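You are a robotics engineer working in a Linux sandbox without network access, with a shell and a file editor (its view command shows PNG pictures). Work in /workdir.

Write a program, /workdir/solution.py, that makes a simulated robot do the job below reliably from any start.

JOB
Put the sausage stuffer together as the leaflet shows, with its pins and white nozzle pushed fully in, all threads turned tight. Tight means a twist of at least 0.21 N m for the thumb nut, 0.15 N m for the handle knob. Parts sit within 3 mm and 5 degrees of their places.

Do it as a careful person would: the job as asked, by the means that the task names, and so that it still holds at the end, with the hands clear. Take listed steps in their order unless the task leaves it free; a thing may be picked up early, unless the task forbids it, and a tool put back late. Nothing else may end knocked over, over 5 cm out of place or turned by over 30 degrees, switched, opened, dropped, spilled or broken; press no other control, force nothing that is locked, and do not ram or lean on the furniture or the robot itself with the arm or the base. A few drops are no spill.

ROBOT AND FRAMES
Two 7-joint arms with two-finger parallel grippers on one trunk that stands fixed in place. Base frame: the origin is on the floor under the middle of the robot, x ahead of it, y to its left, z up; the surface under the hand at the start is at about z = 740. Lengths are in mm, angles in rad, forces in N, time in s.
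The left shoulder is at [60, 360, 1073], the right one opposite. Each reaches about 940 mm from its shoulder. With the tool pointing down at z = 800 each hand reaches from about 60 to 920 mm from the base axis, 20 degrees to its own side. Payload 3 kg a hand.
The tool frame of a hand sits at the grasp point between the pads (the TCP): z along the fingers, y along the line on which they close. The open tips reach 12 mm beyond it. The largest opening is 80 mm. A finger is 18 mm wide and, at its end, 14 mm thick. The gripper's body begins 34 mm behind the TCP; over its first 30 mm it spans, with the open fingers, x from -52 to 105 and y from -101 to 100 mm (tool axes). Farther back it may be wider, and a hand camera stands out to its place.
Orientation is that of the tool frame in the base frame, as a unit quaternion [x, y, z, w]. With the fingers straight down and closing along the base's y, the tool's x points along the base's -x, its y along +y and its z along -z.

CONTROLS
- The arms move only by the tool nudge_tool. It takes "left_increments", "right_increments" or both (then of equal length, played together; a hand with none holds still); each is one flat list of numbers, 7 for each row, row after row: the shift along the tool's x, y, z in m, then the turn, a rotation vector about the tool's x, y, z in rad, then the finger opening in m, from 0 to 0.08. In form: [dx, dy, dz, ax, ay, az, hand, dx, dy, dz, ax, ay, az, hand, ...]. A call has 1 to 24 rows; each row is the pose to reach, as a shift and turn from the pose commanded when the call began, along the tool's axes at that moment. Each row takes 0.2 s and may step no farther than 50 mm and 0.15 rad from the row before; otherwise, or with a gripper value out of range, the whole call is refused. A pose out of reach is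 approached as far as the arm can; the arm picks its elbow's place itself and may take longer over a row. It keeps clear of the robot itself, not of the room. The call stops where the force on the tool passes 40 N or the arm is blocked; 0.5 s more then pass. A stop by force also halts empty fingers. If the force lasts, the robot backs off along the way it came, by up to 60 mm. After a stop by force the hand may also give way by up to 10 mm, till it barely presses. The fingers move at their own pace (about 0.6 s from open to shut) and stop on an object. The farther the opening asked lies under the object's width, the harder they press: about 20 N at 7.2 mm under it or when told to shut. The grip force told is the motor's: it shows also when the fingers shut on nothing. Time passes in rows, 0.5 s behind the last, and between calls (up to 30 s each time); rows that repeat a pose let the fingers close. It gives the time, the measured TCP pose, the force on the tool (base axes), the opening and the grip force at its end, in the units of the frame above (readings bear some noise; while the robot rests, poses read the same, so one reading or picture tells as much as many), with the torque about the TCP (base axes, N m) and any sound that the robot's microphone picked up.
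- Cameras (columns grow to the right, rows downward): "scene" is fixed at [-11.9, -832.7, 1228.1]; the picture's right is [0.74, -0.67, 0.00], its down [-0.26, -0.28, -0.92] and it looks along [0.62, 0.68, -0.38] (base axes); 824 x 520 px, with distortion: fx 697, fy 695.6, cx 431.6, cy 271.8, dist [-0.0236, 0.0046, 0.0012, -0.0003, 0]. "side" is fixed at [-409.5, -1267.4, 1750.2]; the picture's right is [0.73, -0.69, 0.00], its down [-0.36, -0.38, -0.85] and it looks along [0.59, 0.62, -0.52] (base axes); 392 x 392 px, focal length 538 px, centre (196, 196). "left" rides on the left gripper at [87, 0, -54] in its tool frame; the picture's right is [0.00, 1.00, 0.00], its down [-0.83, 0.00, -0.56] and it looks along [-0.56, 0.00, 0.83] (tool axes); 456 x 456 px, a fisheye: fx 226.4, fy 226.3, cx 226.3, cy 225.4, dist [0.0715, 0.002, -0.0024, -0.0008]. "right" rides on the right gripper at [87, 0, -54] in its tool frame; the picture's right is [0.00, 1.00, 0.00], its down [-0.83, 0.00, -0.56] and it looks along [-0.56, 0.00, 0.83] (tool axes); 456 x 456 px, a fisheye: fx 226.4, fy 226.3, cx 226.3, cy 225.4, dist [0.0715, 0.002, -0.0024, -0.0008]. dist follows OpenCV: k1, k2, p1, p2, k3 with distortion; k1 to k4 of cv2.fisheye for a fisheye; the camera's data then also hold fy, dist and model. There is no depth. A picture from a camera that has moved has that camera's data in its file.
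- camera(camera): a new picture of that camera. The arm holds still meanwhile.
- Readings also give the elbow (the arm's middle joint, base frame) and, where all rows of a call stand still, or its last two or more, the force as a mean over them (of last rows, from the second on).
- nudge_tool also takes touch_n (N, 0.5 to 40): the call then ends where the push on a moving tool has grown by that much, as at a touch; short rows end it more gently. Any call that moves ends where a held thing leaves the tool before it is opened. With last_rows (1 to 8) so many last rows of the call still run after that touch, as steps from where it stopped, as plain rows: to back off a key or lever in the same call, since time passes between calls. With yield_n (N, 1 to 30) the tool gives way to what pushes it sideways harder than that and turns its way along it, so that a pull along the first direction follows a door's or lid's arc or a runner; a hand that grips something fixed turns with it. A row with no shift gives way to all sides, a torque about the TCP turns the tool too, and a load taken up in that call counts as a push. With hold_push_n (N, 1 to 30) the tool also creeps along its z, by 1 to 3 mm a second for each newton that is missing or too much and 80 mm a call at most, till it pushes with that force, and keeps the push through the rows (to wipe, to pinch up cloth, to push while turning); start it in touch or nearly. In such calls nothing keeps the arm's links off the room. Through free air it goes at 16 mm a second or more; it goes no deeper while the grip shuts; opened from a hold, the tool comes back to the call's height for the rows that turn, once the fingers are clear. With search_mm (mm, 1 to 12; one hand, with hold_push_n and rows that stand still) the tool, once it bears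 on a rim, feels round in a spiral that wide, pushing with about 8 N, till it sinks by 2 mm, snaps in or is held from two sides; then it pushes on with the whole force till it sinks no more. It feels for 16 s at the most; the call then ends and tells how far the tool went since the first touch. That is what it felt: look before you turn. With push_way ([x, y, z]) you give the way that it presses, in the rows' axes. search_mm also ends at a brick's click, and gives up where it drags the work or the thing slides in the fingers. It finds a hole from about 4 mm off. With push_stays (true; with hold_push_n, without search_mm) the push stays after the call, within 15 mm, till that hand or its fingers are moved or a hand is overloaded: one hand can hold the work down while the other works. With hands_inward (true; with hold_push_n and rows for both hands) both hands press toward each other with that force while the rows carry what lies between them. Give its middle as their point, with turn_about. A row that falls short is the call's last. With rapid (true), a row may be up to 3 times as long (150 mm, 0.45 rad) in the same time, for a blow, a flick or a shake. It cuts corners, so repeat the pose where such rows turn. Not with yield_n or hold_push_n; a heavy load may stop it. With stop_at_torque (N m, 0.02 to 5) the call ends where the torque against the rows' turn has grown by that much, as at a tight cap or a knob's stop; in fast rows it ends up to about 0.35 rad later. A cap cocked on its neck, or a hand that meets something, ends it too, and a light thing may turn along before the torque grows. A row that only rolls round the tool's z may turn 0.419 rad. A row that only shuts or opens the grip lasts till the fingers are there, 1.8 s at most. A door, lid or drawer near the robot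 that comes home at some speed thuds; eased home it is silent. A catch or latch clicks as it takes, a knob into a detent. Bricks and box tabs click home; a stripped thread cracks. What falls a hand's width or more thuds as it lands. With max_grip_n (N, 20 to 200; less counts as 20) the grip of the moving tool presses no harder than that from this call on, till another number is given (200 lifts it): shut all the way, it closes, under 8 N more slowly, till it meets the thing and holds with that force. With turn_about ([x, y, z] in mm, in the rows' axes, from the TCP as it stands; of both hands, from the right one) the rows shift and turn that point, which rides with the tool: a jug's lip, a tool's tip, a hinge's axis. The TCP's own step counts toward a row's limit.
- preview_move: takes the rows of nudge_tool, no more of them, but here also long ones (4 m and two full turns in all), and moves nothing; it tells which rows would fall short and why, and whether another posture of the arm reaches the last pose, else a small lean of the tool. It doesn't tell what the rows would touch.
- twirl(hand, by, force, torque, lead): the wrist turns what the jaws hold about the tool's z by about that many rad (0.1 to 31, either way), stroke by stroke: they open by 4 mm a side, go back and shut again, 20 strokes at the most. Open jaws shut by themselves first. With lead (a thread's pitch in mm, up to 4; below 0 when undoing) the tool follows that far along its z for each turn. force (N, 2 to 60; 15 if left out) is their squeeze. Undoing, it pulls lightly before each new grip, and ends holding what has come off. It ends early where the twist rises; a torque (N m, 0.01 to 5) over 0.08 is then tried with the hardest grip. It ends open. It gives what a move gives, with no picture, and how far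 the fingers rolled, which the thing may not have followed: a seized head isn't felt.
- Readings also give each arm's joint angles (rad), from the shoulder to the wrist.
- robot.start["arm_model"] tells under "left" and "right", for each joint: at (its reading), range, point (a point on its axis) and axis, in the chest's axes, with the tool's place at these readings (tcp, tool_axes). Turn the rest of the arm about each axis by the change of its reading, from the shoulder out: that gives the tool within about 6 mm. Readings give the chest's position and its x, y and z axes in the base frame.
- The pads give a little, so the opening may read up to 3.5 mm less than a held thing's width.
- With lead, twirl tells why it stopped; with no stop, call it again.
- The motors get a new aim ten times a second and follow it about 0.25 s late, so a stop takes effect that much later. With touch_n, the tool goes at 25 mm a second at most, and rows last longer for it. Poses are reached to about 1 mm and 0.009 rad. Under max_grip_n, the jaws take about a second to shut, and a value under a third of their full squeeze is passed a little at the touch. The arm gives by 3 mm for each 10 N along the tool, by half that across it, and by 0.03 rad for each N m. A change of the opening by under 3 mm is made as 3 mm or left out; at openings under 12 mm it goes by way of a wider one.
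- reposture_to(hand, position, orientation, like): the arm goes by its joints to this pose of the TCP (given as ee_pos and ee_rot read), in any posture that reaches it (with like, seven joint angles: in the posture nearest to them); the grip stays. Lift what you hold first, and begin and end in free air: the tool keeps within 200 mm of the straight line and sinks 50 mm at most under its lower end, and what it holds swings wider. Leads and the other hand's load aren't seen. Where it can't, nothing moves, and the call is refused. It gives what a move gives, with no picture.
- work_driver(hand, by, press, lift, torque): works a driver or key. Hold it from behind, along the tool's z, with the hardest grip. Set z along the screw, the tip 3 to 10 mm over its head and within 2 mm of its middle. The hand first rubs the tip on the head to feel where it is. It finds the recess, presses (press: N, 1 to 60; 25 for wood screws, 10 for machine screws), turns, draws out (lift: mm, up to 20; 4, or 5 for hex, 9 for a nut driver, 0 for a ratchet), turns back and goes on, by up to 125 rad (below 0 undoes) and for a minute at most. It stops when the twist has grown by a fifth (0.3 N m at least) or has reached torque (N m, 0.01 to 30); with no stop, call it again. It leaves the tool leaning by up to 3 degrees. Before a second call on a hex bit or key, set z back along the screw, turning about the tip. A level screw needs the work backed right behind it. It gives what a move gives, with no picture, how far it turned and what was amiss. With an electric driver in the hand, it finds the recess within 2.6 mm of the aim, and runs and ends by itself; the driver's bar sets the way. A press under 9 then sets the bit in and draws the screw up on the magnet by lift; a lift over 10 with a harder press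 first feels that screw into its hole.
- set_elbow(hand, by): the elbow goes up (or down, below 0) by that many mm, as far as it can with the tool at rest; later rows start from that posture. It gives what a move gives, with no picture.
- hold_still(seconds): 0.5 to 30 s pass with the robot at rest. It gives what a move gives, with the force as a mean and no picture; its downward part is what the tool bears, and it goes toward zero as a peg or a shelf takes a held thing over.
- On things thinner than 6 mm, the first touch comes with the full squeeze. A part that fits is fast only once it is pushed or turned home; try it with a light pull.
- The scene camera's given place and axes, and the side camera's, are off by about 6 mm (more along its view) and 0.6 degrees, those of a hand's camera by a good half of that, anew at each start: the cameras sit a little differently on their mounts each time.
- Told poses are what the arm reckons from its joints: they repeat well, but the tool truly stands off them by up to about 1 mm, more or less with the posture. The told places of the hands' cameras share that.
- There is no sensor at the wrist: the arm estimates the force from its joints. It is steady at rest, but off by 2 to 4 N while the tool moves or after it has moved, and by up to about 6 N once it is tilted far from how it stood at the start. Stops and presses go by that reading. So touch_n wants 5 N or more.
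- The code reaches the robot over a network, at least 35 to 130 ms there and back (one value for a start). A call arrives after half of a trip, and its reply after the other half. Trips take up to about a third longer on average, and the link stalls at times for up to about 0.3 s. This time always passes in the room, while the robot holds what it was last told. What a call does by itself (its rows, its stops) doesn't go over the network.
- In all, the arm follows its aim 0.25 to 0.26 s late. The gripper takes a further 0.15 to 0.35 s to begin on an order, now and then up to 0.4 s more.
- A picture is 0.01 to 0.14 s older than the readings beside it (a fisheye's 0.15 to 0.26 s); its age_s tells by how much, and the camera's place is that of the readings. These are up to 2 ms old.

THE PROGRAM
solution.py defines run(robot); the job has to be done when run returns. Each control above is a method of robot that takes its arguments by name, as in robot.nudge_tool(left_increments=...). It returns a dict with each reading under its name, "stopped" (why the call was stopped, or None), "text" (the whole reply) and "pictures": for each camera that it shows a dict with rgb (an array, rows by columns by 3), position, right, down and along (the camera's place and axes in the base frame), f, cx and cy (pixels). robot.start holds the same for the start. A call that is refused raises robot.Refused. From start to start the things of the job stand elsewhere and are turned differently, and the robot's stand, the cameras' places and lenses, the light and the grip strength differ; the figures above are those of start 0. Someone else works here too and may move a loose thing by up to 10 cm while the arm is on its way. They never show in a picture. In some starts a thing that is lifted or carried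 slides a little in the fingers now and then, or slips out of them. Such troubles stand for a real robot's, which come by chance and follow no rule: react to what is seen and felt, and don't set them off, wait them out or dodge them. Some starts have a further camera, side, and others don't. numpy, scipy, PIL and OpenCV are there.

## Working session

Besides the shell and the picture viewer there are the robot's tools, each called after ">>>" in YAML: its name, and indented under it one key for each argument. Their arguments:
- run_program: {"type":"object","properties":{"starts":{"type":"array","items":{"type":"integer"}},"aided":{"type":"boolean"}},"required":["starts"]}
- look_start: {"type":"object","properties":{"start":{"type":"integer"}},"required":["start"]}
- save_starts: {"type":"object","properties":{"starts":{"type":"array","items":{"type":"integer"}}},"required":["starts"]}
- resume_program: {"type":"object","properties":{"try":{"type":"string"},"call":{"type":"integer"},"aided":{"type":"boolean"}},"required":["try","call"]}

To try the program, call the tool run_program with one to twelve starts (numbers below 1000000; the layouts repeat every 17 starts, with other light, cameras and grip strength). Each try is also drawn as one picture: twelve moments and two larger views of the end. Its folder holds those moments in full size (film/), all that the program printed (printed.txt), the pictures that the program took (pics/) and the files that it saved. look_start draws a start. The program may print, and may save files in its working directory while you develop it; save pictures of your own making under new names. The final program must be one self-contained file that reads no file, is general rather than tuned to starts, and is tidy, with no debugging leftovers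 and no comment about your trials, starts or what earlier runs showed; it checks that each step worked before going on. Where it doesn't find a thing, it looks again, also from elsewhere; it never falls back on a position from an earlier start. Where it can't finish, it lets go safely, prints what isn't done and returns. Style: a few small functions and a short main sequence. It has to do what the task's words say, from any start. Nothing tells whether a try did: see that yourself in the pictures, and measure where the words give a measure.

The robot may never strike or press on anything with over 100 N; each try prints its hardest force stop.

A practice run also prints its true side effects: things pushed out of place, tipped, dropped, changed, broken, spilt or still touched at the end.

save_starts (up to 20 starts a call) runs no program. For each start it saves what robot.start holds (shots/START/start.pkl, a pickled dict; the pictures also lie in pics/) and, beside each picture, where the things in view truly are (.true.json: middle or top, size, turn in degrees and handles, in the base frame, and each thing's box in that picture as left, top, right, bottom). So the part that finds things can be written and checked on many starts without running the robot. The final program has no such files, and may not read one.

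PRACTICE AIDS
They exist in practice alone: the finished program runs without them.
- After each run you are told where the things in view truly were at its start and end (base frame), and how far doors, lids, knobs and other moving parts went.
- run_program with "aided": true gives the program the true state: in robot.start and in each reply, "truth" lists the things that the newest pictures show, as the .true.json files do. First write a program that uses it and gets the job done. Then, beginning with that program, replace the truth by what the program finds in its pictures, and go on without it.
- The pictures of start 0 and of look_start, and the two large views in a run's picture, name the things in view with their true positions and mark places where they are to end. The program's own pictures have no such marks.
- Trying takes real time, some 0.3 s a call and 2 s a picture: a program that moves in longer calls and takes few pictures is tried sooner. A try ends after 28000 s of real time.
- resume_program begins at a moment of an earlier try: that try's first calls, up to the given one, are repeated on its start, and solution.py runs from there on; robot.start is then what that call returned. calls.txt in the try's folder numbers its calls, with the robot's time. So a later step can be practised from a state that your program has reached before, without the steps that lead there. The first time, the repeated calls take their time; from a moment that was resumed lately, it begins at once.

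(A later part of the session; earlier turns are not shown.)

```bash
cd /workdir; cat src/a_shapes.py src/b_arm.py
```

```text
"""Puts the sausage stuffer together in the order of its leaflet. Lengths in mm, angles in degrees."""
import collections
import copy
import functools
import itertools

import cv2
import numpy as np
from scipy.spatial.transform import Rotation

TABLE = 740.0
UP = np.array([0.0, 0.0, 1.0])


class Trouble(Exception):
    """A step did not work."""


# ---------------------------------------------------------------- frames and shapes

def pose(at=(0, 0, 0), yaw=0.0, pitch=0.0, roll=0.0):
    T = np.eye(4)
    T[:3, :3] = Rotation.from_euler("ZYX", [yaw, pitch, roll], degrees=True).as_matrix()
    T[:3, 3] = at
    return T


def twist(v):
    """The pose of a shift and a rotation vector in rad."""
    T = np.eye(4)
    T[:3, :3] = cv2.Rodrigues(np.array(v[3:], float))[0]
    T[:3, 3] = v[:3]
    return T


def untwist(T):
    return np.r_[T[:3, 3], Rotation.from_matrix(T[:3, :3]).as_rotvec()]


def shifted(T, by):
    return twist([*by, 0, 0, 0]) @ T


def apply(T, points):
    return np.asarray(points, float) @ T[:3, :3].T + T[:3, 3]


def unit(v):
    return v / (np.linalg.norm(v, axis=-1, keepdims=True) + 1e-12)


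def across(v, axis):
    """The direction of the part of v that is square to a unit axis."""
    return unit(v - (v @ axis) * axis)


def heading(v):
    return np.degrees(np.arctan2(v[1], v[0]))


def wrap(angle):
    return (angle + 180) % 360 - 180


inv, norm = np.linalg.inv, np.linalg.norm


class Box:
    """A block, its edges rounded by the bevel. One without thickness is just an outline; one that is not seen
    is only an obstacle."""

    def __init__(self, x, y, z, frame=np.eye(4), seen=True, paint=None, bevel=0.0):
        low, high = np.array([x, y, z], float).T
        self.frame, self.half = frame @ pose((low + high) / 2), np.abs(high - low) / 2
        self.seen, self.paint, self.bevel = seen, paint, bevel

    @functools.cache
    def frame_lines(self, step):
        """Points along the twelve edges, with the way along the edge and the way out of it."""
        rows = []
        for axis, s, t in itertools.product(np.flatnonzero(self.half), (-1, 1), (-1, 1)):
            n, along, out = int(2 * self.half[axis] / step + 1.4), np.eye(3)[axis], np.roll([0, s, t], axis)
            rows += [((out + k * along) * (self.half - self.bevel), along, out) for k in (2 * np.arange(n) + 1) / n - 1]
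        return np.array(rows).swapaxes(0, 1)

    def edges(self, eye, step):
        points, along, out = self.frame_lines(step)
        grazing = out if eye is None or not self.bevel else unit(np.cross(along, points - eye))
        is_rim = np.abs((np.sign(grazing) * out).sum(1)) == 2
        keep = is_rim | (self.bevel < 2.5)
        return (points + self.bevel * out * np.where(is_rim[:, None], np.abs(grazing), 0.7))[keep], along[keep]

    def span(self, eye, rays):
        """Where rays from the eye go in and come out."""
        core = self.half - 0.2 - 0.31 * self.bevel
        a, b = (-core - eye) / rays, (core - eye) / rays
        return np.minimum(a, b).max(1), np.maximum(a, b).min(1)

    def excess(self, points):
        return np.abs(points) - self.half


class Round:
    """A cylinder or a cone along z. One without height is just a circle."""

    def __init__(self, radius, z, at=(0, 0), frame=np.eye(4), seen=True, paint=None):
        self.radii = np.broadcast_to(np.array(radius, float), 2)
        self.frame, self.seen, self.paint = frame @ pose((*at, (z[0] + z[1]) / 2)), seen, paint
        self.half = np.array([self.radii.max(), self.radii.max(), (z[1] - z[0]) / 2])

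    def edges(self, eye, step):
        h, n = self.half[2], max(int(2 * np.pi * self.half[0] / step + 0.4), 12)
        c, s = np.cos(np.arange(n) * 2 * np.pi / n), np.sin(np.arange(n) * 2 * np.pi / n)
        ends = list(zip(self.radii, (-h, h)))[:2 if h else 1]
        points = [np.stack([r * c, r * s, np.full(n, z)], 1) for r, z in ends]
        tangents = [np.stack([-s, c, 0 * c], 1)] * len(ends)
        eye = np.array([0, 1e4, 0]) if eye is None else eye
        for side in (-1, 1) if h else ():
            radius = self.radii.mean() + np.diff(self.radii)[0] * eye[2] / (2 * h)
            a = np.arctan2(eye[1], eye[0]) + side * np.arccos(np.clip(radius / (np.hypot(*eye[:2]) + 1e-6), -1, 1))
            low, high = (np.array([r * np.cos(a), r * np.sin(a), z]) for r, z in ends)
            n = int(2 * h / step + 1.4)
            points.append(low + np.outer((np.arange(n) + 0.5) / n, high - low))
            tangents.append(np.tile(unit(high - low), (n, 1)))
        return np.vstack(points), np.vstack(tangents)

    def span(self, eye, rays):
        h, r, flat = self.half[2] - 0.2, self.radii.min() - 0.2, (rays[:, :2] ** 2).sum(1)
        a, b, middle = (-h - eye[2]) / rays[:, 2], (h - eye[2]) / rays[:, 2], -rays[:, :2] @ eye[:2] / flat
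        square = middle ** 2 - (eye[:2] @ eye[:2] - r * r) / flat
        root = np.sign(square) * np.sqrt(np.abs(square))
        return np.maximum(np.minimum(a, b), middle - root), np.minimum(np.maximum(a, b), middle + root)

    def excess(self, points):
        radius = np.interp(points[:, 2], [-self.half[2], self.half[2]], self.radii)
        return np.stack([np.hypot(points[:, 0], points[:, 1]) - radius, np.abs(points[:, 2]) - self.half[2]], 1)


class Model:
    """Shapes that are joined rigidly."""

    def __init__(self, *shapes):
        self.shapes, self.paints = shapes, list(dict.fromkeys(s.paint for s in shapes if s.paint))
        self.solids = [(inv(s.frame), s) for s in shapes if s.half.min() > 0]
        clouds = [apply(s.frame, s.edges(None, 7)[0]) for _, s in self.solids]
        self.cloud, self.splits = np.vstack(clouds), np.cumsum([len(cloud) for cloud in clouds])[:-1]
        self.middle, self.half = (self.cloud.min(0) + self.cloud.max(0)) / 2, np.ptp(self.cloud, axis=0) / 2
        self.radius = norm(self.cloud - self.middle, axis=1).max()

    def outline(self, eye, step):
        edges = [(s.frame, *s.edges((eye - s.frame[:3, 3]) @ s.frame[:3, :3], step)) for s in self.shapes if s.seen]
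        return np.vstack([apply(T, p) for T, p, _ in edges]), np.vstack([t @ T[:3, :3].T for T, _, t in edges])

    def hides(self, eye, points):
        hidden = np.zeros(len(points), bool)
        for T, shape in self.solids:
            near, far = shape.span(apply(T, eye), (points - eye) @ T[:3, :3].T + 1e-9)
            hidden |= (near < far) & (near < 1) & (far > 0)
        return hidden

    def distance(self, points):
        excesses = [shape.excess(apply(T, points)) for T, shape in self.solids]
        return np.min([norm(np.maximum(e, 0), axis=1) + np.minimum(e.max(1), 0) for e in excesses], 0)

    @functools.cache
    def painting(self, paint):
        """Points inside a paint, and points round it that are clear of the model."""
        painted = Model(*(s for s in self.shapes if s.paint == paint))
        points = painted.middle + (painted.half + 14) * np.random.default_rng(0).uniform(-1, 1, (30000, 3))
        depth = painted.distance(points)
        return points[depth < -0.5][:50], points[(depth < 14) & (self.distance(points) > 4)][:2000]

    def probes(self, T, paint):
        """The paint with those points at pose T, less the ones that lie over or under the model."""
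        inside, around = self.painting(paint)
        return paint, apply(T, inside), apply(T, around[~self.hides(1e5 * T[2, :3], around - 300 * T[2, :3])][:100])

    def gap(self, other, T, most):
        """How near another model, at pose T in this one's frame, comes; up to most."""
        if norm(apply(T, other.middle) - self.middle) < self.radius + other.radius + most:
            for model, points in ((self, apply(T, other.cloud)), (other, apply(inv(T), self.cloud))):
                points = points[(np.abs(points - model.middle) < model.half + most).all(1)]
                most = min(most, model.distance(points).min()) if len(points) else most
        return most


LYING = pose(roll=90)
LEANING = pose((0, -96, 0), roll=-28)


def base_shapes():
    yield from (Box((-125, 125), (-78, 70), (0, 16), paint="red", bevel=3), Round(48.9, (16, 24.2)), Round(45.85, (24.2, 24.2)),
                Round(3.2, (16, 45), (67.4, 50)))
    for side in (-1, 1):
        x = 88 * side
        yield from (Box((x - 16.8, x + 16.8), (-12.8, 12.8), (16, 56)), Box((x - 10.55, x + 10.55), (-7.55, 7.55), (56, 56)),
                    Box((15.4 * side, 21.2 * side), (-67, -55), (16, 44)))
        yield from (Round(3.5, (y, y), (x, 40.5), LYING) for y in (-12.8, 12.8))


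def nozzle_model(tip, paint):
    return Model(*(Round(r, z, paint=paint) for r, z in ((9.8, (0, 25)), (15.3, (25, 31)), ((11.2, tip), (31, 115)))))


MODELS = {
    "base": Model(*base_shapes()),
    "holder": Model(Box((-80, 80), (-62.5, 12.5), (0, 6), seen=False), Box((-80, 80), (12.5, 62.5), (0, 30), paint="wood"),
                    *(Box((x, x + 8), (-53, -12), (6, 26), seen=False) for x in (-50, 27))),
    "leaflet": Model(Box((-210, 210), (0, 2), (3, 300), LEANING), Box((-210, 210), (0, 2), (3, 150), LEANING, False, "paper"),
                     Box((-130, 130), (-60, 97), (0, 3), seen=False), Box((-130, 130), (0, 45), (0, 170), seen=False)),
    "yellow nozzle": nozzle_model(5.3, "yellow"),
    "white nozzle": nozzle_model(8.5, "white"),
    "column": Model(Box((-10, 10), (-7, 7), (0, 150), paint="steel"), Round(3.7, (150, 176))),
    "pin": Model(Box((-9, 9), (-8, 8), (4, 30), paint="blue", bevel=2), Round(2.9, (-29.2, 4), paint="steel")),
    "barrel": Model(Round(38, (100, 115), seen=False, paint="black"), Round(43, (0, 115), paint="metal"), Round(40.1, (115, 115)),
                    Round(14.5, (41, 72), (0, 24.5), LYING, paint="steel"), Round(10.8, (72, 72), (0, 24.5), LYING)),
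    "plunger": Model(Round(38.8, (0, 20), paint="white"), Round(7, (20, 190), paint="metal"), Round(3.8, (190, 219))),
    "cover": Model(Round(39, (0, 8), seen=False), Round(46, (8, 12), paint="green"), Round(15, (12, 28)), Round(7.7, (28, 28))),
    "bar": Model(Box((-106, 106), (-16, 16), (0, 12), paint="red"), Round(8.1, (12, 12)),
                 *(Round(4.8, (12, 12), (x, 0)) for x in (-88, 88))),
    "handle": Model(Box((-50, 50), (-13, 13), (0, 16), paint="brown", bevel=0.8), Round(5, (16, 16))),
    "nut": Model(Round(15.6, (8.5, 21.6), paint="black"), Round((9, 15), (3.5, 8.5), seen=False, paint="dark"), Round(9, (0, 3.5))),
    "knob": Model(Round(13.8, (8.5, 23.4), paint="orange"), Round((9, 13.5), (4, 8.5), seen=False), Round(9, (0, 4))),
}
# After what turn about its own axis a thing is the same again; those that are not named are round.
PERIODS = {"base": 360, "holder": 360, "leaflet": 360, "barrel": 360, "column": 180, "pin": 180, "bar": 180, "handle": 180}
LOOKALIKES = {"barrel": [pose(yaw=yaw) for yaw in range(0, 360, 4)], "pin": [pose(), pose((0, 0, 34), pitch=180)]}
ON_THE_TABLE = ["base", "leaflet", "holder", "cover", "plunger", "barrel", "bar", "pin", "pin", "knob", "handle", "nut", "nut"]
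HOLDER_LOAD = [("column", pose((-50, 37.5, 6))), ("column", pose((5, 37.5, 6))), ("yellow nozzle", pose((58, 37.5, 30))),
               ("white nozzle", pose((-59, -32.5, 29.5), 90) @ LYING)]
# The ways in which a part can lie, the usual one first: how far its axis is tipped, and its turn about that axis.
RESTS = {
    "yellow nozzle": [(0, 0), (96.8, 0)], "white nozzle": [(94.6, 0), (0, 0)], "column": [(0, 0), (90, 0), (90, 90)],
    "pin": [(90, 0), (180, 0)], "barrel": [(0, 0), (180, 0), (90, 65), (90, -65)], "plunger": [(0, 0), (100, 0)],
    "cover": [(0, 0), (180, 0), (153, 0)], "bar": [(0, 0), (90, 0)], "handle": [(0, 0), (90, 0)],
    "nut": [(0, 0), (51, 0), (90, 0), (180, 0)], "knob": [(0, 0), (90, 0), (180, 0)],
}


@functools.cache
def rests(kind):
    """These ways as poses on the table, with the thing's middle over the origin."""
    model, turns = MODELS[kind], [pose(roll=tip) @ pose(yaw=spin) for tip, spin in RESTS.get(kind, [(0, 0)])]
    return [shifted(T, [0, -apply(T, model.middle * UP)[1], -clearance(model, T)]) for T in turns]


def rest_of(kind, T):
    return int(np.argmin([abs(rest[2, 2] - T[2, 2]) for rest in rests(kind)]))


def clearance(model, T):
    return apply(T, model.cloud)[:, 2].min() - TABLE


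def gap_to(things, model, T, most):
    """How near a model at pose T comes to these things; up to most."""
    return min((t.model.gap(model, inv(t.pose) @ T, most) for t in things), default=most)


def turnings(kind, rest, step):
    """A rest in all its different turns on the table."""
    period = PERIODS.get(kind, 1) if abs(rest[2, 2]) > 0.99 else 360
    return [pose(yaw=yaw) @ rest for yaw in range(0, period, step)]


CAMERA = (87, 0, -54)


def gripper_shapes(opening):
    yield from (Box((-22, 22), (-101, 101), (-62, -34)), Box((-31, 31), (-103, 103), (-104, -62)))
    for side in (-1, 1):
        y = side * opening / 2
        yield from (Box((-9, 9), (y, y + 14 * side), (-8, 12)), Box((-11, 11), (y + 4 * side, y + 27 * side), (-34, -8)))


@functools.cache
def hand_model(opening):
    """The gripper with its back block, the wrist, the camera and the camera's stalk."""
    return Model(*gripper_shapes(opening), Box((-52, -22), (-17, 17), (-83, -45)), Round(50, (-260, -104)),
                 Box((-35, 35), (-95, 95), (-145, -104)), Box((-13, 13), (-13, 13), (-26, -2), pose(CAMERA, pitch=-34)),
                 Box((0, 66), (-6, 6), (-6, 6), pose((26, 0, -96), pitch=-25)))


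class Thing:
    """A part or an obstacle. Its place is given in the frame of what it sits on, or of the room. The ideal is the
    place on the base that it is meant to take; gripped is its place in the fingers when it was taken, or last slid.
    It is done once it is home, and tight."""

    def __init__(self, kind, place, on=None):
        self.kind, self.model, self.place, self.on = kind, MODELS.get(kind), place, on
        self.ideal, self.gripped, self.done = None, None, False

    @property
    def pose(self):
        return self.place if self.on is None else self.on.pose @ self.place

    def put(self, T, on=None):
        self.place, self.on, self.done = T if on is None else inv(on.pose) @ T, on, False

    def rides(self, other):
        return self is other or self.on is other or (isinstance(self.on, Thing) and self.on.rides(other))


# ---------------------------------------------------------------- arms

DOWN = pose(pitch=180)
HOMES = {"left": (680, 330, 1250), "right": (560, -570, 1100)}
SHELF = np.array([540, 1300])  # y and z from which on the shelf on the left wall may be met


def tool_pose(at, yaw=0.0, tilt=0.0):
    """The fingers point down and by the tilt towards the yaw; the camera rides behind them."""
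    return pose(at, yaw, -tilt) @ DOWN


def upright(T):
    """The same pose without its tilt."""
    lean = unit(np.cross(-UP, T[:3, 2])) * np.arccos(np.clip(-T[2, 2], -1, 1))
    return tool_pose(T[:3, 3], heading(-(twist([0, 0, 0, *-lean]) @ T)[:3, 0]))


class Arm:
    def __init__(self, robot, side):
        self.robot, self.side, self.sign = robot, side, 1 if side == "left" else -1
        self.shoulder = np.add(robot.start["chest position"], robot.start["arm_model"][side]["point"][0])
        self.home, self.opening = tool_pose(HOMES[side]), 80.0
        self.mount, self.wood = np.zeros(6), None  # how its camera sits, and the tint of the table in that camera
        self.read(robot.start)

    def read(self, reply):
        self.reply = reply
        self.pose = twist([*reply[self.side + "_ee_pos"], *Rotation.from_quat(reply[self.side + "_ee_rot"]).as_rotvec()])
        self.width, self.twist = reply[self.side + "_gripper_width"], -self.pose[:3, 2] @ reply[self.side + "_moment"]
        return reply

    def nudge(self, poses, openings=None, **options):
        """One call through these poses. Returns why it stopped, if it did."""
        rows = []
        for T, opening in zip(poses, openings or [self.opening] * len(poses)):
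            step = untwist(inv(self.pose) @ T)
            rows += [*step[:3] / 1000, *step[3:], opening / 1000]
            self.opening = opening
        return self.read(self.robot.nudge_tool(**{self.side + "_increments": [float(v) for v in rows]}, **options))["stopped"]

    def joints(self, T):
        """About where the wrist and the elbow are at this pose, and how far the hand is rolled from mid-range."""
        flange = T[:3, 3] - 207 * T[:3, 2]
        out = across(flange - self.shoulder, T[:3, 2])
        wrist = flange - 88 * out
        line = wrist - self.shoulder
        along = (327 ** 2 - 393 ** 2 + line @ line) / (2 * norm(line))
        above = across(-T[:3, 2], unit(line)) * np.sqrt(max(327 ** 2 - along ** 2, 0))
        roll = wrap(heading([-out @ T[:3, 0], -out @ T[:3, 1]]) + 45 * self.sign)
        return wrist, self.shoulder + along * unit(line) + above, roll

    def forearm(self, T):
        """Points along the middle of the forearm, and along its bulge to the left."""
        wrist, elbow, _ = self.joints(T)
        middle = wrist + np.outer(np.linspace(0, 1, 9), elbow - wrist)
        return np.vstack([middle, middle[:4] + 55 * unit(np.cross(wrist - self.shoulder, T[:3, 2]))])

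    def gap(self, T, other, P):
        """How far this arm at pose T stays from the other one at pose P."""
        hand, mine, theirs = hand_model(44), self.forearm(T), other.forearm(P)
        return min(hand.gap(hand, inv(T) @ P, 30), norm(mine[:, None] - theirs, axis=2).min() - 130,
                   hand.distance(np.vstack([apply(inv(T), theirs), apply(inv(P), mine)])).min() - 65)

    def strain(self, T):
        """0 at ease; from 1 on the pose is out of reach."""
        wrist, elbow, roll = self.joints(T)
        stretch, to_shelf = norm(wrist - self.shoulder), min(norm(np.maximum(SHELF - wrist[1:], 0)), SHELF[0] + 15 - elbow[1])
        return max((stretch - 600) / 111, (400 - stretch) / 110, (abs(roll) - 110) / 40, (-self.sign * T[1, 3] - 200) / 100,
                   (175 - to_shelf) / 35, 0)

    def effort(self, T):
        strain = self.strain(T)
        return 6 * strain ** 2 + (self.joints(T)[2] / 300) ** 2 if strain < 1 else np.inf

    def within_reach(self, T):
        """The pose, drawn towards the shoulder if it is too far off."""
        while norm(self.joints(T)[0] - self.shoulder) > 705 and norm(T[:2, 3] - self.shoulder[:2]) > 300:
            T = shifted(T, 10 * unit((self.shoulder - T[:3, 3]) * [1, 1, 0]))
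        return T

    def line(self, start, end, step=40.0):
        """Poses from start to end, the hand rolling the way that its joint allows."""
        ends = []
        for T in (start, end):
            lean, yaw = untwist(T @ inv(upright(T)))[3:], heading(-upright(T)[:3, 0])
            middle = heading(T[:3, 3] - self.shoulder) - 45 * self.sign + self.joints(T)[2]
            ends.append(np.r_[T[:3, 3], lean, np.radians(middle + wrap(yaw - middle))])
        change = ends[1] - ends[0]
        n = max(int(np.ceil(max(norm(change[:3]) / step, norm(change[3:]) / 0.125) - 1e-6)), 1)
        return [twist(v[:6]) @ twist([0, 0, 0, 0, 0, v[6]]) @ DOWN for v in ends[0] + np.outer(np.arange(1, n + 1) / n, change)]

    def follow(self, *waypoints, step=40.0, **options):
        """Goes through the waypoints. Returns why it stopped, if it did."""
        poses = [T for a, b in zip((self.pose, *waypoints), waypoints) for T in self.line(a, b, step)]
        for first in range(0, len(poses), 20):
            stretch = self.line(self.pose, poses[first], 48) + poses[first + 1:first + 20]
            stopped = self.nudge(stretch, **options)
            miss = untwist(inv(self.pose) @ stretch[-1])
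            if stopped or norm(miss[:3]) > 25 or norm(miss[3:]) > 0.12:
                return stopped or "it cannot get there"

    def move(self, *waypoints, step=25.0):
        """A move on which nothing should be met."""
        stopped = self.follow(*waypoints, step=step)
        if stopped:
            raise Trouble("the %s arm stopped: %s" % (self.side, stopped))

    def feel(self, goal, way, force=7):
        """Goes slowly till the goal or a touch. Returns how far the goal still is, against the way."""
        stopped = self.follow(goal, step=3.5, touch_n=force)
        if stopped and "left the tool" in stopped:
            raise Trouble("the %s arm stopped: %s" % (self.side, stopped))
        return (self.pose - goal)[:3, 3] @ way

    def settle(self, T, within=0.3):
        """Takes out what is left of the error after a move through free air."""
        for _ in range(3):
            error = untwist(inv(self.pose) @ T)
            if norm(error[:3]) < within and norm(error[3:]) < within / 80:
                break
            self.move(T)

    def wound_up(self):
        """Whether the upper arm has drifted round, so that the elbow no longer keeps on top."""
        return abs(self.reply[self.side + "_joint angles"][2]) > 0.7

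    def unwind(self):
        self.read(self.robot.reposture_to(hand=self.side, position=self.pose[:3, 3].tolist(), like=[0, 0, 0, 2.1, 0, 1, 0],
                                          orientation=Rotation.from_matrix(self.pose[:3, :3]).as_quat().tolist()))

    def jaws(self, opening):
        self.nudge([self.pose] * 3, [opening] * 3)
```

```bash
cd /workdir; cat src/c_vision.py
```

```text
# ---------------------------------------------------------------- pictures

# Mean and spread of log red / green, log green / blue and log brightness, against the wood of the table.
PAINTS = {
    "red": ((0.8, -0.13, -0.9), (0.3, 0.1, 0.6)), "green": ((-0.72, 0.12, -0.75), (0.25, 0.13, 0.6)),
    "blue": ((-0.6, -0.68, -0.55), (0.25, 0.2, 0.6)), "orange": ((0.45, 0.58, -0.45), (0.14, 0.3, 0.6)),
    "yellow": ((0.1, 0.88, -0.5), (0.1, 0.33, 0.6)), "brown": ((0.14, 0.01, -0.62), (0.055, 0.07, 0.35)),
    "white": ((-0.125, -0.2, 0.2), (0.05, 0.07, 0.4)), "black": ((-0.125, -0.215, -1.35), (0.08, 0.1, 0.6)),
    "paper": ((-0.1, -0.18, 0.1), (0.06, 0.07, 0.5)), "steel": ((-0.1, -0.17, -0.3), (0.06, 0.09, 0.9)),
    "metal": ((-0.1, -0.17, -0.3), (0.06, 0.09, 0.9)), "wood": ((0.085, 0.13, -0.2), (0.04, 0.06, 0.3)),
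    "dark": ((-0.03, -0.08, -1.9), (0.16, 0.18, 0.55)), "table": ((0, 0, -0.15), (0.035, 0.05, 0.4)),
}


class View:
    """A picture of a hand's camera, taken at rest."""

    def __init__(self, arm, picture):
        self.arm, self.tool, self.opening, self.lens = arm, arm.pose, arm.width, picture
        self.hand = Model(*gripper_shapes(arm.width))
        self.rgb = picture["rgb"].astype(np.float32)
        axes = np.array([picture[k] for k in ("right", "down", "along")]).T
        self.told = twist([*picture["position"], *Rotation.from_matrix(axes).as_rotvec()])

    @property
    def frame(self):
        return self.told @ twist(self.arm.mount)

    def raw_tint(self):
        return np.log(cv2.GaussianBlur(self.rgb, (0, 0), 0.7) + 6) @ np.float32([[1, 0, 1 / 3], [-1, 1, 1 / 3], [0, -1, 1 / 3]])

    def tint(self):
        tint = self.raw_tint() - self.arm.wood
        is_wood = (np.abs(tint) < (0.03, 0.04, 0.5)).all(2)
        return tint - np.float32([0, 0, np.median(np.r_[tint[is_wood, 2], np.zeros(3000)])])

    def silhouette(self, model, T, size, corner=0.0, zoom=1.0):
        mask, pixels = np.zeros((size, size), np.float32), zoom * (self.project(apply(T, model.cloud)) - corner)
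        for corners in np.split((8 * pixels.clip(-size, 2 * size)).astype(np.int32), model.splits):
            cv2.fillConvexPoly(mask, cv2.convexHull(corners), 1, shift=3)
        return mask

    def unexplained(self, things):
        """1 for the pixels that show neither the hand nor one of these things."""
        size = self.rgb.shape[0]
        mask = cv2.circle(np.zeros((size, size), np.float32), (size // 2, size // 2), int(0.56 * size), 1, -1)
        for model, T in [(self.hand, self.tool), *((t.model, t.pose) for t in things)]:
            mask *= 1 - self.silhouette(model, T, size)
        return cv2.erode(mask, np.ones((3, 3)))

    def project(self, points):
        frame = self.frame
        q = (points - frame[:3, 3]) @ frame[:3, :3]
        r = np.hypot(q[..., 0], q[..., 1]) + 1e-9
        angle = np.arctan2(r, q[..., 2])
        bent = angle * np.polyval([*self.lens["dist"][::-1], 1], angle ** 2) / r
        return q[..., :2] * bent[..., None] * [self.lens["f"], self.lens["fy"]] + [self.lens["cx"], self.lens["cy"]]

    def likeness(self, points, paint):
        return likeness(sample(self.tint, self.project(points)[None]), paint)[0]

    def sees(self, points, things):
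        eye, size = self.frame[:3, 3], self.rgb.shape[0]
        px = self.project(points) - size / 2
        free = (np.abs(px).max(1) < 0.48 * size) & (np.hypot(*px.T) < 0.55 * size)
        rays = unit(points - eye)
        for T, model in [(self.tool, self.hand), *((t.pose, t.model) for t in things)]:
            middle = apply(T, model.middle) - eye
            near = free & (middle @ middle - (rays @ middle) ** 2 < (model.radius + 5) ** 2)
            if near.any():
                free[near] = ~model.hides(apply(inv(T), eye), apply(inv(T), points[near]))
        return free

    def edges(self, points, tangents, reach):
        """The strongest edge within reach pixels of each point: its place, its normal and its contrast."""
        px = self.project(points)
        along = unit(self.project(points + 0.1 * tangents) - px)
        normal = along[:, ::-1] * [1, -1]
        s = np.arange(-np.ceil(reach) - 1, np.ceil(reach) + 1.1, 0.5)
        line = px[:, None] + s[:, None] * normal[:, None]
        profile = sum(sample(self.rgb, line + k * along[:, None], cv2.INTER_CUBIC) for k in (-1, 0, 1)) / 3
        contrast = norm(profile[:, 3:-1] - profile[:, 1:-3], axis=2)
        light = np.maximum(profile, 0) ** 2.2
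        slope = norm(light[:, 2:] - light[:, :-2], axis=2)
        a, b, c = slope[:, :-2], slope[:, 1:-1], slope[:, 2:]
        contrast *= (b >= a) & (b >= c)
        best = np.argmax(contrast * np.exp(-(s[2:-2] / reach) ** 2), 1)
        a, b, c, contrast = (v[np.arange(len(px)), best] for v in (a, b, c, contrast))
        offset = s[2:-2][best] + 0.25 * np.clip((c - a) / np.maximum(2 * b - a - c, 1e-6), -1, 1)
        return px + offset[:, None] * normal, normal, contrast

    def pad_edges(self):
        """The borders of the black finger pads: points and tangents."""
        lines = [((8.4, 9.6, -4), (0, 0, 11.5)), ((-6.5, 9.1, -6.3), (13, 0, 0)), ((8.4, 3, 9.2), (0, 4, 0)), ((-9, 2, -6.3), (0, 4, 0))]
        marks = np.array([[np.add(start, (0, self.opening / 2, 0)) + k * np.array(along), along]
                          for start, along in lines for k in np.linspace(0, 1, 8)])
        marks = np.vstack([marks, marks * [1, -1, 1]])
        return apply(self.tool, marks[:, 0]), unit(marks[:, 1]) @ self.tool[:3, :3].T

    def hits(self, points, tangents, within):
        """For each point, from 0 to 1, whether an edge runs right under it."""
        found, _, contrast = self.edges(points, tangents, 2.8 * within)
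        return np.clip(contrast / 10, 0, 1) * np.exp(-(norm(found - self.project(points), axis=1) / within) ** 2)


def hiders(things, eye, points):
    return [t for t in things if t.model.hides(apply(inv(t.pose), eye), apply(inv(t.pose), points)).any()]


def likeness(tint, paint):
    """How near a tint comes to the paint, from 0 to 1."""
    mean, spread = np.float32(PAINTS[paint])
    return np.exp(-0.5 * (((tint - mean) / spread) ** 2).sum(-1))


def sample(image, pixels, how=cv2.INTER_LINEAR):
    return cv2.remap(image, pixels.astype(np.float32), None, how)


FLAT = (6, 6, 0, 0, 0, 4)
CLOSING_IN = (8, 5, 3, 2, 1.5, 1.2)


def visible_outline(view, thing, things):
    """The edge points of a thing that the view shows, in the thing's frame, about two pixels apart."""
    T = thing.pose
    eye = apply(inv(T), view.frame[:3, 3])
    points, tangents = thing.model.outline(eye, max(round(norm(eye - thing.model.middle) / 55) / 2, 1))
    placed = apply(T, points)
    keep = view.sees(placed, things) & (placed[:, 2] > TABLE + 2.5)
    return points[keep], tangents[keep] @ T[:3, :3].T


def jogged(T, v):
    """A pose shifted, and turned on the spot, along the room's axes."""
    return pose(T[:3, 3]) @ twist(v) @ shifted(T, -T[:3, 3])


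def fit(views, loose, things, reaches=(4, 3, 2, 1.5, 1.2), mounts=()):
    """Moves things, and camera mounts, till the model's edges lie on the pictures' edges.

    loose gives for each thing how far it may be off: three shifts and three turns, along the tool's axes if it
    is held, along its own if it sits on something, else along the room's."""
    if not loose and not mounts:
        return
    starts = [(thing, thing.place) for thing in loose]
    spread = np.concatenate([np.r_[s[:3], np.radians(s[3:])] for s in loose.values()] + [[3, 3, 3, 0.006, 0.006, 0.006]] * len(mounts))
    x = np.concatenate([np.zeros(6 * len(loose))] + [arm.mount for arm in mounts])
    free = np.flatnonzero(spread)

    def adopt(values):
        values = values.reshape(-1, 6)
        for (thing, start), v in zip(starts, values):
            thing.place = twist(v) @ start if isinstance(thing.on, Arm) else start @ twist(v) if thing.on else jogged(start, v)
        for arm, v in zip(mounts, values[len(starts):]):
            arm.mount = v.copy()

    def misses(values):
        adopt(values)
        return np.concatenate([((view.project(apply(thing.pose, points)) - found) * normal).sum(1)
                               for view, thing, points, found, normal, _ in marks])

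    for reach in reaches:
        marks = [(view, Thing(None, pose()), view.pad_edges()[0], *view.edges(*view.pad_edges(), reach))
                 for view in views if view.arm in mounts]
        for view, thing in itertools.product(views, things):
            if any(thing.rides(other) for other in loose):
                points, tangents = visible_outline(view, thing, things)
                if len(points):
                    marks.append((view, thing, points, *view.edges(apply(thing.pose, points), tangents, reach)))
        if not marks:
            return
        strength = np.clip(np.concatenate([m[-1] for m in marks]) / 12, 0, 1) ** 2
        miss = misses(x)
        J = np.stack([(misses(x + 1e-4 * spread * (np.arange(len(x)) == i)) - miss) / 1e-4 for i in free], 1)
        step = np.zeros(len(free))
        for _ in range(8):
            weight = strength / (1 + ((miss + J @ step) / (0.35 * reach)) ** 2) ** 2
            step = -np.linalg.solve(J.T @ (J * weight[:, None]) + np.eye(len(free)), J.T @ (weight * miss) + x[free] / spread[free])
        x[free] += step * spread[free]
        adopt(x)


def agreement(views, thing, things, within=0.9):
    """The share of the thing's outline that has an edge right under it, and how many points that rests on."""
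    hit, length, count = 0, 1e-9, 0
    for view in views:
        points, tangents = visible_outline(view, thing, things)
        if len(points):
            points = apply(thing.pose, points)
            lengths = norm(view.project(points + tangents) - view.project(points), axis=1)
            lengths *= norm(apply(thing.pose, thing.model.middle) - view.frame[:3, 3])
            hit, length, count = hit + view.hits(points, tangents, within) @ lengths, length + lengths.sum(), count + len(points)
    return hit / length, count


# ---------------------------------------------------------------- finding things

CELL, LEVEL = 4.0, 8.0
LEDGES = (0, 16, 32, 56, 128, 176)  # heights at which a part may come to lie
TABLE_AREA = np.array([[280, -720], [1120, 480]])


def finer(grid):
    return cv2.resize(grid, None, fx=3, fy=3)


class Colours:
    """How well the paints suit the space over an area of the table, level by level, in all views together."""

    def __init__(self, views, known, area):
        coarse = np.stack(np.meshgrid(*(np.arange(*ends, 3 * CELL) for ends in area.T), indexing="ij"), -1)
        masks = [view.unexplained(known) for view in views]

        @functools.cache
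        def images(paint):
            return [np.dstack([likeness(view.tint, paint) * mask, mask]) for view, mask in zip(views, masks)]

        @functools.cache
        def layer(paint, level):
            points = np.dstack([coarse, np.full(coarse.shape[:2], TABLE + (level + 0.5) * LEVEL)])
            total = sum(sample(image, finer(view.project(points))) for view, image in zip(views, images(paint)))
            return np.pad(total[..., 0] / np.maximum(total[..., 1], 1), 80)

        self.grid, self.layer = finer(coarse), layer

    def mean(self, paint, points):
        """The mean over these points, for every shift of them over the area."""
        cells, (n, m) = np.c_[np.round(points[:, :2] / CELL) + 80, (points[:, 2] - TABLE) // LEVEL].astype(int), self.grid.shape[:2]
        cells = cells[cells[:, 2] >= 0]
        return sum(self.layer(paint, level)[i:i + n, j:j + m] for i, j, level in cells) / max(len(cells), 1)

    def peaks(self, probes, T):
        """The best places for these probes, turned as in T, with their scores."""
        score = np.mean([self.mean(paint, apply(T, inside)) - self.mean(paint, apply(T, around)) for paint, inside, around in probes], 0)
        cells = np.argwhere((score == cv2.dilate(score, np.ones((9, 9)))) & (score > 0.5 * score.max()))
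        return [(score[i, j], shifted(T, [*self.grid[i, j], 0])) for i, j in cells]


def guesses(thing, colours, rest, painted):
    """Poses at which the colours suit a thing in this rest, judged by some paints of it and its riders."""
    probes = [t.model.probes(rest @ inv(thing.pose) @ t.pose, paint) for t, paint in painted]
    turns = turnings(thing.kind, rest, int(np.clip(700 / thing.model.radius, 3, 10)))
    return [(score, T @ rest) for turned in turns for score, T in colours.peaks(probes, turned @ inv(rest))]


def colouring(views, thing, things, layer=0):
    """How well a paint of the thing shows where it is thought to be, and the share of it that the best view has in sight."""
    paint = thing.model.paints[layer]
    inside = apply(thing.pose, thing.model.painting(paint)[0])
    others = [t for t in things if t is not thing and t is not thing.on]
    seen = [view.likeness(inside, paint)[view.sees(inside, others)] for view in views]
    return np.concatenate([*seen, [0]]).mean(), max(map(len, seen)) / len(inside)


def evidence(views, group, things, within=1.0):
    """How strongly the pictures' edges speak for these things being where they are thought to be."""
    share, count = np.array([agreement(views, t, things, within) for t in group]).T
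    return (share - 0.2) @ count / (count.sum() + 200) ** 0.5


def try_places(thing, places, views, things, within=1.0):
    """Leaves the thing at the one of these places that suits the pictures best."""
    def rating(place):
        thing.place = place
        return evidence(views, [thing], things, within) * (0.5 + colouring(views, thing, things, -1)[0])

    thing.place = max(places, key=rating)


def find(thing, views, things):
    """Searches the table for a thing that rests in its usual way, and leaves it at the best place."""
    group = [thing] + [t for t in things if t is not thing and t.rides(thing) and t.kind != "column"]
    others = [t for t in things if not t.rides(thing)]
    reaches = np.geomspace(max(6, thing.model.radius / 25), 1.5, 5)

    def rated(guess, reaches=()):
        thing.put(guess[1])
        nearest = sorted(views, key=lambda view: norm(view.frame[:2, 3] - guess[1][:2, 3]))[:4]
        fit(nearest, {thing: FLAT}, things, reaches)
        return guess[0], thing.pose, guess[0] * evidence(nearest, group, things, 1 if len(reaches) else 2)

    best = guesses(thing, Colours(views, others, TABLE_AREA), rests(thing.kind)[0], [(t, t.model.paints[0]) for t in group])
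    best = [guess for guess in sorted(best, key=lambda guess: -guess[0])[:200] if gap_to(others, thing.model, guess[1], 0) > -4]
    best = sorted((rated(guess) for guess in best[:50] if guess[0] > 0.7 * best[0][0]), key=lambda guess: -guess[2])
    thing.put(max((rated(guess, reaches) for guess in best[:8]), key=lambda guess: guess[2], default=(0, thing.pose))[1])
    fit(views, {thing: FLAT}, things, (2, 1.5))


def lookalikes(part, things):
    """The other things that have a colour like one of the part's."""
    return [t for t in things if t is not part and any(
        a == "paper" or likeness(np.float32(PAINTS[a][0]), b) > 0.1 for a in t.model.paints for b in part.model.paints)]


def fallen_guesses(part, views, things, area):
    """Poses in any rest, on the table or on other things, at which the colours suit the part; the likeliest first."""
    colours, others = Colours(views, lookalikes(part, things), area), [t for t in things if t is not part]
    ways = [shifted(rest, height * UP) for rest in rests(part.kind) for height in LEDGES]
    found = (guess for way in ways for guess in guesses(part, colours, way, [(part, paint) for paint in part.model.paints]))
    for _, T in sorted(found, key=lambda guess: -guess[0] / np.hypot(300, norm((guess[1] - part.pose)[:2, 3])))[:2000]:
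        if -10 < gap_to(others, part.model, T, 12) < (np.inf if clearance(part.model, T) < 1 else 12):
            yield T


class Cutout:
    """The stretch of a view round a part: from -1 to 1, whether a pixel has the part's colours; 0 where that says nothing."""
    SIZE, PLAY = 150, 5

    def __init__(self, view, part, things):
        eye, middle, cloud = view.frame[:3, 3], apply(part.pose, part.model.middle), apply(part.pose, part.model.cloud)
        half = view.lens["f"] * np.arctan((1.2 * part.model.radius + 12) / norm(middle - eye))
        self.view, self.model, self.frame = view, part.model, (self.SIZE, view.project(middle) - half, self.SIZE / 2 / half)
        pixels = np.dstack(np.indices([self.SIZE + 2 * self.PLAY] * 2)[::-1] - self.PLAY) / self.frame[2] + self.frame[1]
        in_front = hiders([t for t in things if t is not part], eye, cloud + 8 * UP)
        tint = sample(view.tint, pixels)
        own = np.max([likeness(tint, paint) for paint in part.model.paints], 0)
        self.mask = sample(view.unexplained(lookalikes(part, things) + in_front), pixels)
        self.image = np.tanh(np.log((own + 1e-9) / (likeness(tint, "table") + 0.1))) * self.mask
        self.toll = ((np.indices([2 * self.PLAY + 1] * 2) - self.PLAY) ** 2).sum(0) / (25 * self.frame[2]) ** 2

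    def cover(self, T):
        """How much of the colours the part's silhouette takes in, given a little play, and how much it might."""
        shadow = self.view.silhouette(self.model, T, *self.frame)
        area = (shadow * self.mask[self.PLAY:-self.PLAY, self.PLAY:-self.PLAY]).sum()
        return (cv2.matchTemplate(self.image, shadow, cv2.TM_CCORR) - area * self.toll).max(), area


def climb(rating, T, middle, axes):
    """Shifts a pose, and turns it about a middle, in ever smaller steps while its rating grows."""
    best, scale = rating(T), 1
    for _ in range(80):
        steps = [sign * scale * (4 if axis < 3 else 0.15) * np.eye(6)[axis] for axis in axes for sign in (-1, 1)]
        score, P = max(((rating(P), P) for P in (jogged(T @ pose(middle), v) @ pose(-middle) for v in steps)), key=lambda pair: pair[0])
        best, T, scale = (score, P, scale) if score > best else (best, T, scale / 2)
        if scale < 0.05:
            break
    return best, T


def match(part, views, things):
    """Leaves a fallen part as its silhouette and its edges suit close views best. Returns how well its colours fill it."""
    model, others, middle = part.model, [t for t in things if t is not part], apply(part.pose, part.model.middle)[:2]
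    poses = list(itertools.islice(fallen_guesses(part, views, things, np.array([middle - 50, middle + 50])), 400)) or [part.pose]
    part.put(poses[0])
    cutouts = [Cutout(view, part, things) for view in views]

    def cover(T):
        return sum(cutout.cover(T)[0] for cutout in cutouts)

    def rated(T, axes, loose):
        score, T = climb(cover, T, model.middle, axes)
        part.put(T)
        fit(views, {part: loose}, things, CLOSING_IN[2:])
        return score * (1 + 0.3 * agreement(views, part, things, 1.5)[0]), part.pose

    ways = collections.defaultdict(list)
    for T in sorted(poses, key=cover, reverse=True):
        ways[round(T[2, 2], 2), clearance(model, T) < 1].append(T)
    found = [rated(T, (0, 1, 5), FLAT) for (_, on_table), best in ways.items() for T in best[:3 * on_table]]
    for T in [T for best in ways.values() for T in best[:2] if gap_to(others, model, T, 12) < 12]:
        score, T = rated(T, range(6), (3, 3, 3, 3, 3, 3))
        found += [(score / 1.05, T)] * bool(clearance(model, T) > -3 and -6 < gap_to(others, model, T, 5) < 5)
    part.put(max(found, key=lambda pair: pair[0], default=(0, poses[0]))[1])
    covered, area = np.sum([cutout.cover(part.pose) for cutout in cutouts], 0)
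    return covered / (area + 300)


def table_tint(views):
    points = np.array(list(itertools.product(range(500, 900, 10), range(-550, 350, 10), [TABLE])))
    return np.median(np.vstack([sample(view.raw_tint(), view.project(points[view.sees(points, [])])[None])[0] for view in views]), 0)


def find_pads(views):
    """Sets the mount of these views' camera roughly, by where the black finger pads stand out."""
    view, brightness = views[0], np.mean([view.raw_tint()[..., 2] for view in views], 0)

    def contrast(shift):
        view.arm.mount = np.r_[shift, 0.0, 0.0, 0.0]
        borders = view.project(view.pad_edges()[0]).reshape(2, -1, 2)
        out = 3 * unit(borders - borders.mean(1, keepdims=True))
        return (sample(brightness, borders + out) - sample(brightness, borders - out)).mean() - (norm(shift) / 40) ** 2

    contrast(max(itertools.product(np.arange(-12, 13, 1.2), np.arange(-12, 13, 1.2), range(-18, 19, 3)), key=contrast))
```

```bash
cd /workdir; cat src/d_bench.py src/e_grips.py
```

```text
# ---------------------------------------------------------------- getting about

class Bench:
    """The arms, and what is known of the things on the table."""

    def __init__(self, robot):
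        self.robot, self.arms = robot, [Arm(robot, side) for side in ("right", "left")]
        self.things = [Thing(kind, pose()) for kind in ON_THE_TABLE]
        self.things += [Thing(kind, place, *self.all("holder")) for kind, place in HOLDER_LOAD]
        self.edge, self.doubtful = None, set()  # the near edge of the room on the table; the parts that may have fallen

    def all(self, kind):
        return [t for t in self.things if t.kind == kind]

    @property
    def base(self):
        return self.things[0]

    def with_things(self, things):
        bench = copy.copy(self)
        bench.things = things
        return bench

    def seated(self, seat):
        return next((t for t in self.all(seat.kind) if t.on is self.base and norm(t.place[:3, 3] - seat.place[:3, 3]) < 15), None)

    def undone(self):
        return [seat for seat in SEATS if not (self.seated(seat) and self.seated(seat).done)]

    def loose(self):
        return [t for t in self.things if t.kind in GRIPS and not t.rides(self.base)]

    def load(self, arm):
        return [t for t in self.things if t.rides(arm)]

    def room(self, arm, T, opening, ignore=(), most=30.0):
        """How far the arm at pose T, with its load, stays from the table and the things on it."""
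        load = self.load(arm)
        bodies = [(hand_model(round(arm.width if load else opening)), T)] + [(t.model, T @ inv(arm.pose) @ t.pose) for t in load if t not in ignore]
        forearm, base = arm.forearm(T), self.base
        most = min(most, forearm[:, 2].min() - 90 - TABLE, *(3 * clearance(model, P) for model, P in bodies))
        for thing in self.things:
            if most > 0 and thing not in load and thing not in ignore:
                back, doubt = inv(thing.pose), 0 if thing.rides(base) or thing.kind == "holder" else 5
                if norm(apply(back, forearm) - thing.model.middle, axis=1).min() < thing.model.radius + 110:
                    most = min(most, thing.model.distance(apply(back, forearm)).min() - 75)
                for model, P in bodies:
                    most = thing.model.gap(model, back @ P, most + doubt) - doubt
        return most

    def route(self, arm, goal):
        """Waypoints to the goal: straight if that is free, else over the things and the other arm."""
        ends, other = (arm.pose, goal), self.arms[arm is self.arms[0]]
        is_far = norm(goal[:2, 3] - arm.pose[:2, 3]) > 100 and not self.load(arm)

        def room(T):
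            return min(self.room(arm, T, arm.opening), arm.gap(T, other, other.pose))

        def shortfall(T):
            wanted = min(22, *(least + 0.15 * norm(T[:2, 3] - end[:2, 3]) for least, end in zip(rooms, ends)))
            return max(wanted - room(T), 50 * (arm.strain(T) - 1.05))

        rooms, tried = [room(T) - 2 for T in ends], []
        for height in range(int(TABLE + 300 if is_far else min(T[2, 3] for T in ends)), 1300, 40):
            for corners in (ends, map(upright, ends)):
                way = [shifted(T, UP * max(height - T[2, 3], 0)) for T in corners]
                span = way[1][:3, 3] - way[0][:3, 3]
                if norm(span) > 250:
                    way[1:1] = upright(shifted(way[0], 0.2 * span)), upright(shifted(way[1], -0.2 * span))
                way = [*(arm.within_reach(T) for T in way), goal]
                tried.append((max(shortfall(T) for a, b in zip((arm.pose, *way), way) for T in arm.line(a, b, 25)), way))
                if tried[-1][0] <= 0:
                    return way
        worst, way = cheapest(tried) or (np.inf, None)
        if worst > 15:
            raise Trouble("no free way for the %s arm" % arm.side)
        return way

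    def travel(self, arm, goal):
        arm.move(*self.route(arm, goal), step=25 if self.load(arm) else 40)

    def park(self, arm):
        if norm(arm.pose[:3, 3] - arm.home[:3, 3]) > 20:
            self.travel(arm, arm.home)
        if arm.wound_up():
            arm.unwind()

    def turn_to(self, arm, opening):
        """Gives this arm the table to itself."""
        for other in self.arms:
            if other is not arm or arm.wound_up():
                self.park(other)
        arm.opening = opening

    def look(self, arm):
        arm.read(self.robot.hold_still(seconds=0.6))
        return View(arm, self.robot.camera(camera=arm.side)["pictures"][arm.side])

    def look_from(self, arm, T):
        self.travel(arm, T)
        return self.look(arm)

    def look_from_above(self, arm, T, height):
        poses = [arm.within_reach(shifted(P, UP * h)) for P in (upright(T), T) for h in range(height, 400, 30)]
        return self.look_from(arm, next((P for P in poses if arm.strain(P) < 1 and self.room(arm, P, arm.opening) > 25), poses[-1]))


# ---------------------------------------------------------------- how parts are held and where they go

class Grip:
    """The tool's pose in the part's frame, the part's width there, and how little this grip is liked."""

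    def __init__(self, tool, width, cost=0.0, spare=24):
        self.tool, self.width, self.cost, self.opening = tool, width, cost, min(max(width + spare, 30), 80)


def grips(at, yaws, tilts, width, frame=np.eye(4), cost=0):
    """Grips at a point of a part that stands, or that lies as in frame; the first tilt is the best."""
    return [Grip(inv(frame) @ tool_pose(at, yaw, tilt), width, cost + abs(tilt - tilts[0]) / 8) for yaw in yaws for tilt in tilts]


def turning_grip(kind, rest, along, width):
    """A flat grip on a part that lies in an unusual rest. Tipping the hand the other way turns the part by a quarter."""
    T = rests(kind)[rest]
    at = apply(T, UP * along)
    return [Grip(inv(T) @ tool_pose((*at[:2], max(at[2], TABLE + 16)), -90, -50), width, 6)]


def head_grips(width):
    """Grips from all sides on a nut or the knob, by which it is turned over step by step."""
    return [Grip(tool_pose((0, 0, 15 if abs(tilt) < 100 else 7.5), 0, tilt) @ pose(-4 * UP), width, 3)
            for tilt in (-25, 25, 40, -50, 70, -70, 90, -90, 130, 155, 180)]


def low_grips(places, width, leans):
    """Grips along a flat part with the fingertips just over the table. The hand may lean sideways to reach farther."""
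    found = []
    for x, yaw, tilt, lean in itertools.product(places, (0, 180), (0, 20, -20), leans):
        T = tool_pose((x, 0, 0), yaw, tilt) @ pose((0, 0.35 * lean, 0), roll=lean)
        lowest = apply(T, hand_model(width + 16).cloud)[:, 2].min()
        found.append(Grip(shifted(T, UP * (1.2 - lowest)), width, abs(lean) + abs(tilt) / 8, 16))
    return found


GRIPS = {
    "yellow nozzle": grips((0, 0, 86), [0], (0, -20, 20), 14.5) + grips((0, 0, 75), [0], (40, -40), 16, cost=4)
    + turning_grip("yellow nozzle", 1, 75, 16),
    "column": grips((0, 0, 145), [0], (0, 15, -15), 14) + grips((0, 0, 145), [90], (0, 15, -15), 20)
    + turning_grip("column", 1, 143, 20) + turning_grip("column", 2, 143, 14),
    "pin": grips((0, -26, 8.5), [90], (24, 29), 18, LYING),
    "barrel": [g for a in (0, 15, 30) for side in (-1, 1)
               for g in grips(apply(pose(yaw=a * side), (0, -41.5, 88)), [a * side + 90 - 90 * side], (0, 15, -15), 3)],
    "white nozzle": grips((0, -60, 2.5), [90], (0, 10), 20.5, LYING) + grips((0, -46, 3.5), [90], (22,), 21.5, LYING, 2),
    "plunger": grips((0, 0, 188), [0], (0, -20), 14),
    "cover": grips((0, 0, 28), [0], (-50, -46, -54), 30),
    "bar": grips((38, 0, 13.5), [0], (0,), 32),
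    "nut": grips((0, 0, 15), [0], (0,), 30),
    "handle": grips((0, 0, 14), [0], (0,), 26),
    "knob": grips((0, 0, 15), [0], (0,), 26.5),
}
# Grips that serve only to move a part on the table or to turn it over.
SPARE_GRIPS = {
    "pin": grips((0, -17, 6), [90, -90], (0,), 18, LYING) + grips((0, -17, 8.5), [90, -90], (-25,), 18, LYING)
    + grips((0, 0, 7.5), [0, 180], (0, 15), 59, LYING, 8) + turning_grip("pin", 1, 14, 18),
    "white nozzle": grips((0, -50, 2.5), [-90], (0,), 21, LYING),
    "cover": grips((0, 0, 26), [0], (0, -25), 30),
    "bar": grips((0, 0, 14), [0], (0,), 32),
    "nut": head_grips(30),
    "knob": head_grips(26.5),
    "handle": grips((0, 0, 16), [0], (-25, 25), 26),
}
# Grips for sliding a long part over the table.
SLIDE_GRIPS = {"bar": low_grips((45, 70, 92), 32, (0, 5, -5, 8, -8)), "handle": low_grips((0, 30), 26, (0, 7, -7, 12, -12))}
# Grips for pushing a part home that is already in its hole.
PUSH_GRIPS = {"pin": grips((0, -29, 4), [90], (33, 28), 18, LYING), "white nozzle": GRIPS["white nozzle"]}

# A part goes onto its host against its own z, over the stroke. Within the slack of home, it has passed all that can
# stop it. Some are let go short of home, to be pushed or screwed on.
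Seat = collections.namedtuple("Seat", "kind host place stroke slack short torque", defaults=(0, 0))
SEATS = [
    Seat("yellow nozzle", None, pose((67.4, 50, 16)), 29, 10),
    *(Seat("column", None, pose((x, 0, 16)), 40, 8) for x in (-88, 88)),
    *(Seat("pin", None, pose((x, -10.6, 40.5)) @ LYING, 32, 5, 7) for x in (-88, 88)),
    Seat("barrel", None, pose((0, -0.5, 16)), 20, 5),
    Seat("white nozzle", "barrel", pose((0, -47.5, 40.5)) @ LYING, 25, 5, 1.5),
    Seat("plunger", "barrel", pose((0, 0, 20)), 111, 6),
    Seat("cover", "plunger", pose((0, 0, 123)), 117, 5),
    Seat("bar", "plunger", pose((0, 0, 166)), 74, 5),
    *(Seat("nut", "column", pose((x, 0, 178)), 14, 3.5, 7, 0.21) for x in (-88, 88)),
    Seat("handle", "plunger", pose((0, 0, 210)), 30, 5),
    Seat("knob", "plunger", pose((0, 0, 226)), 14, 3.5, 7, 0.15),
]
PITCH = 1.25
```

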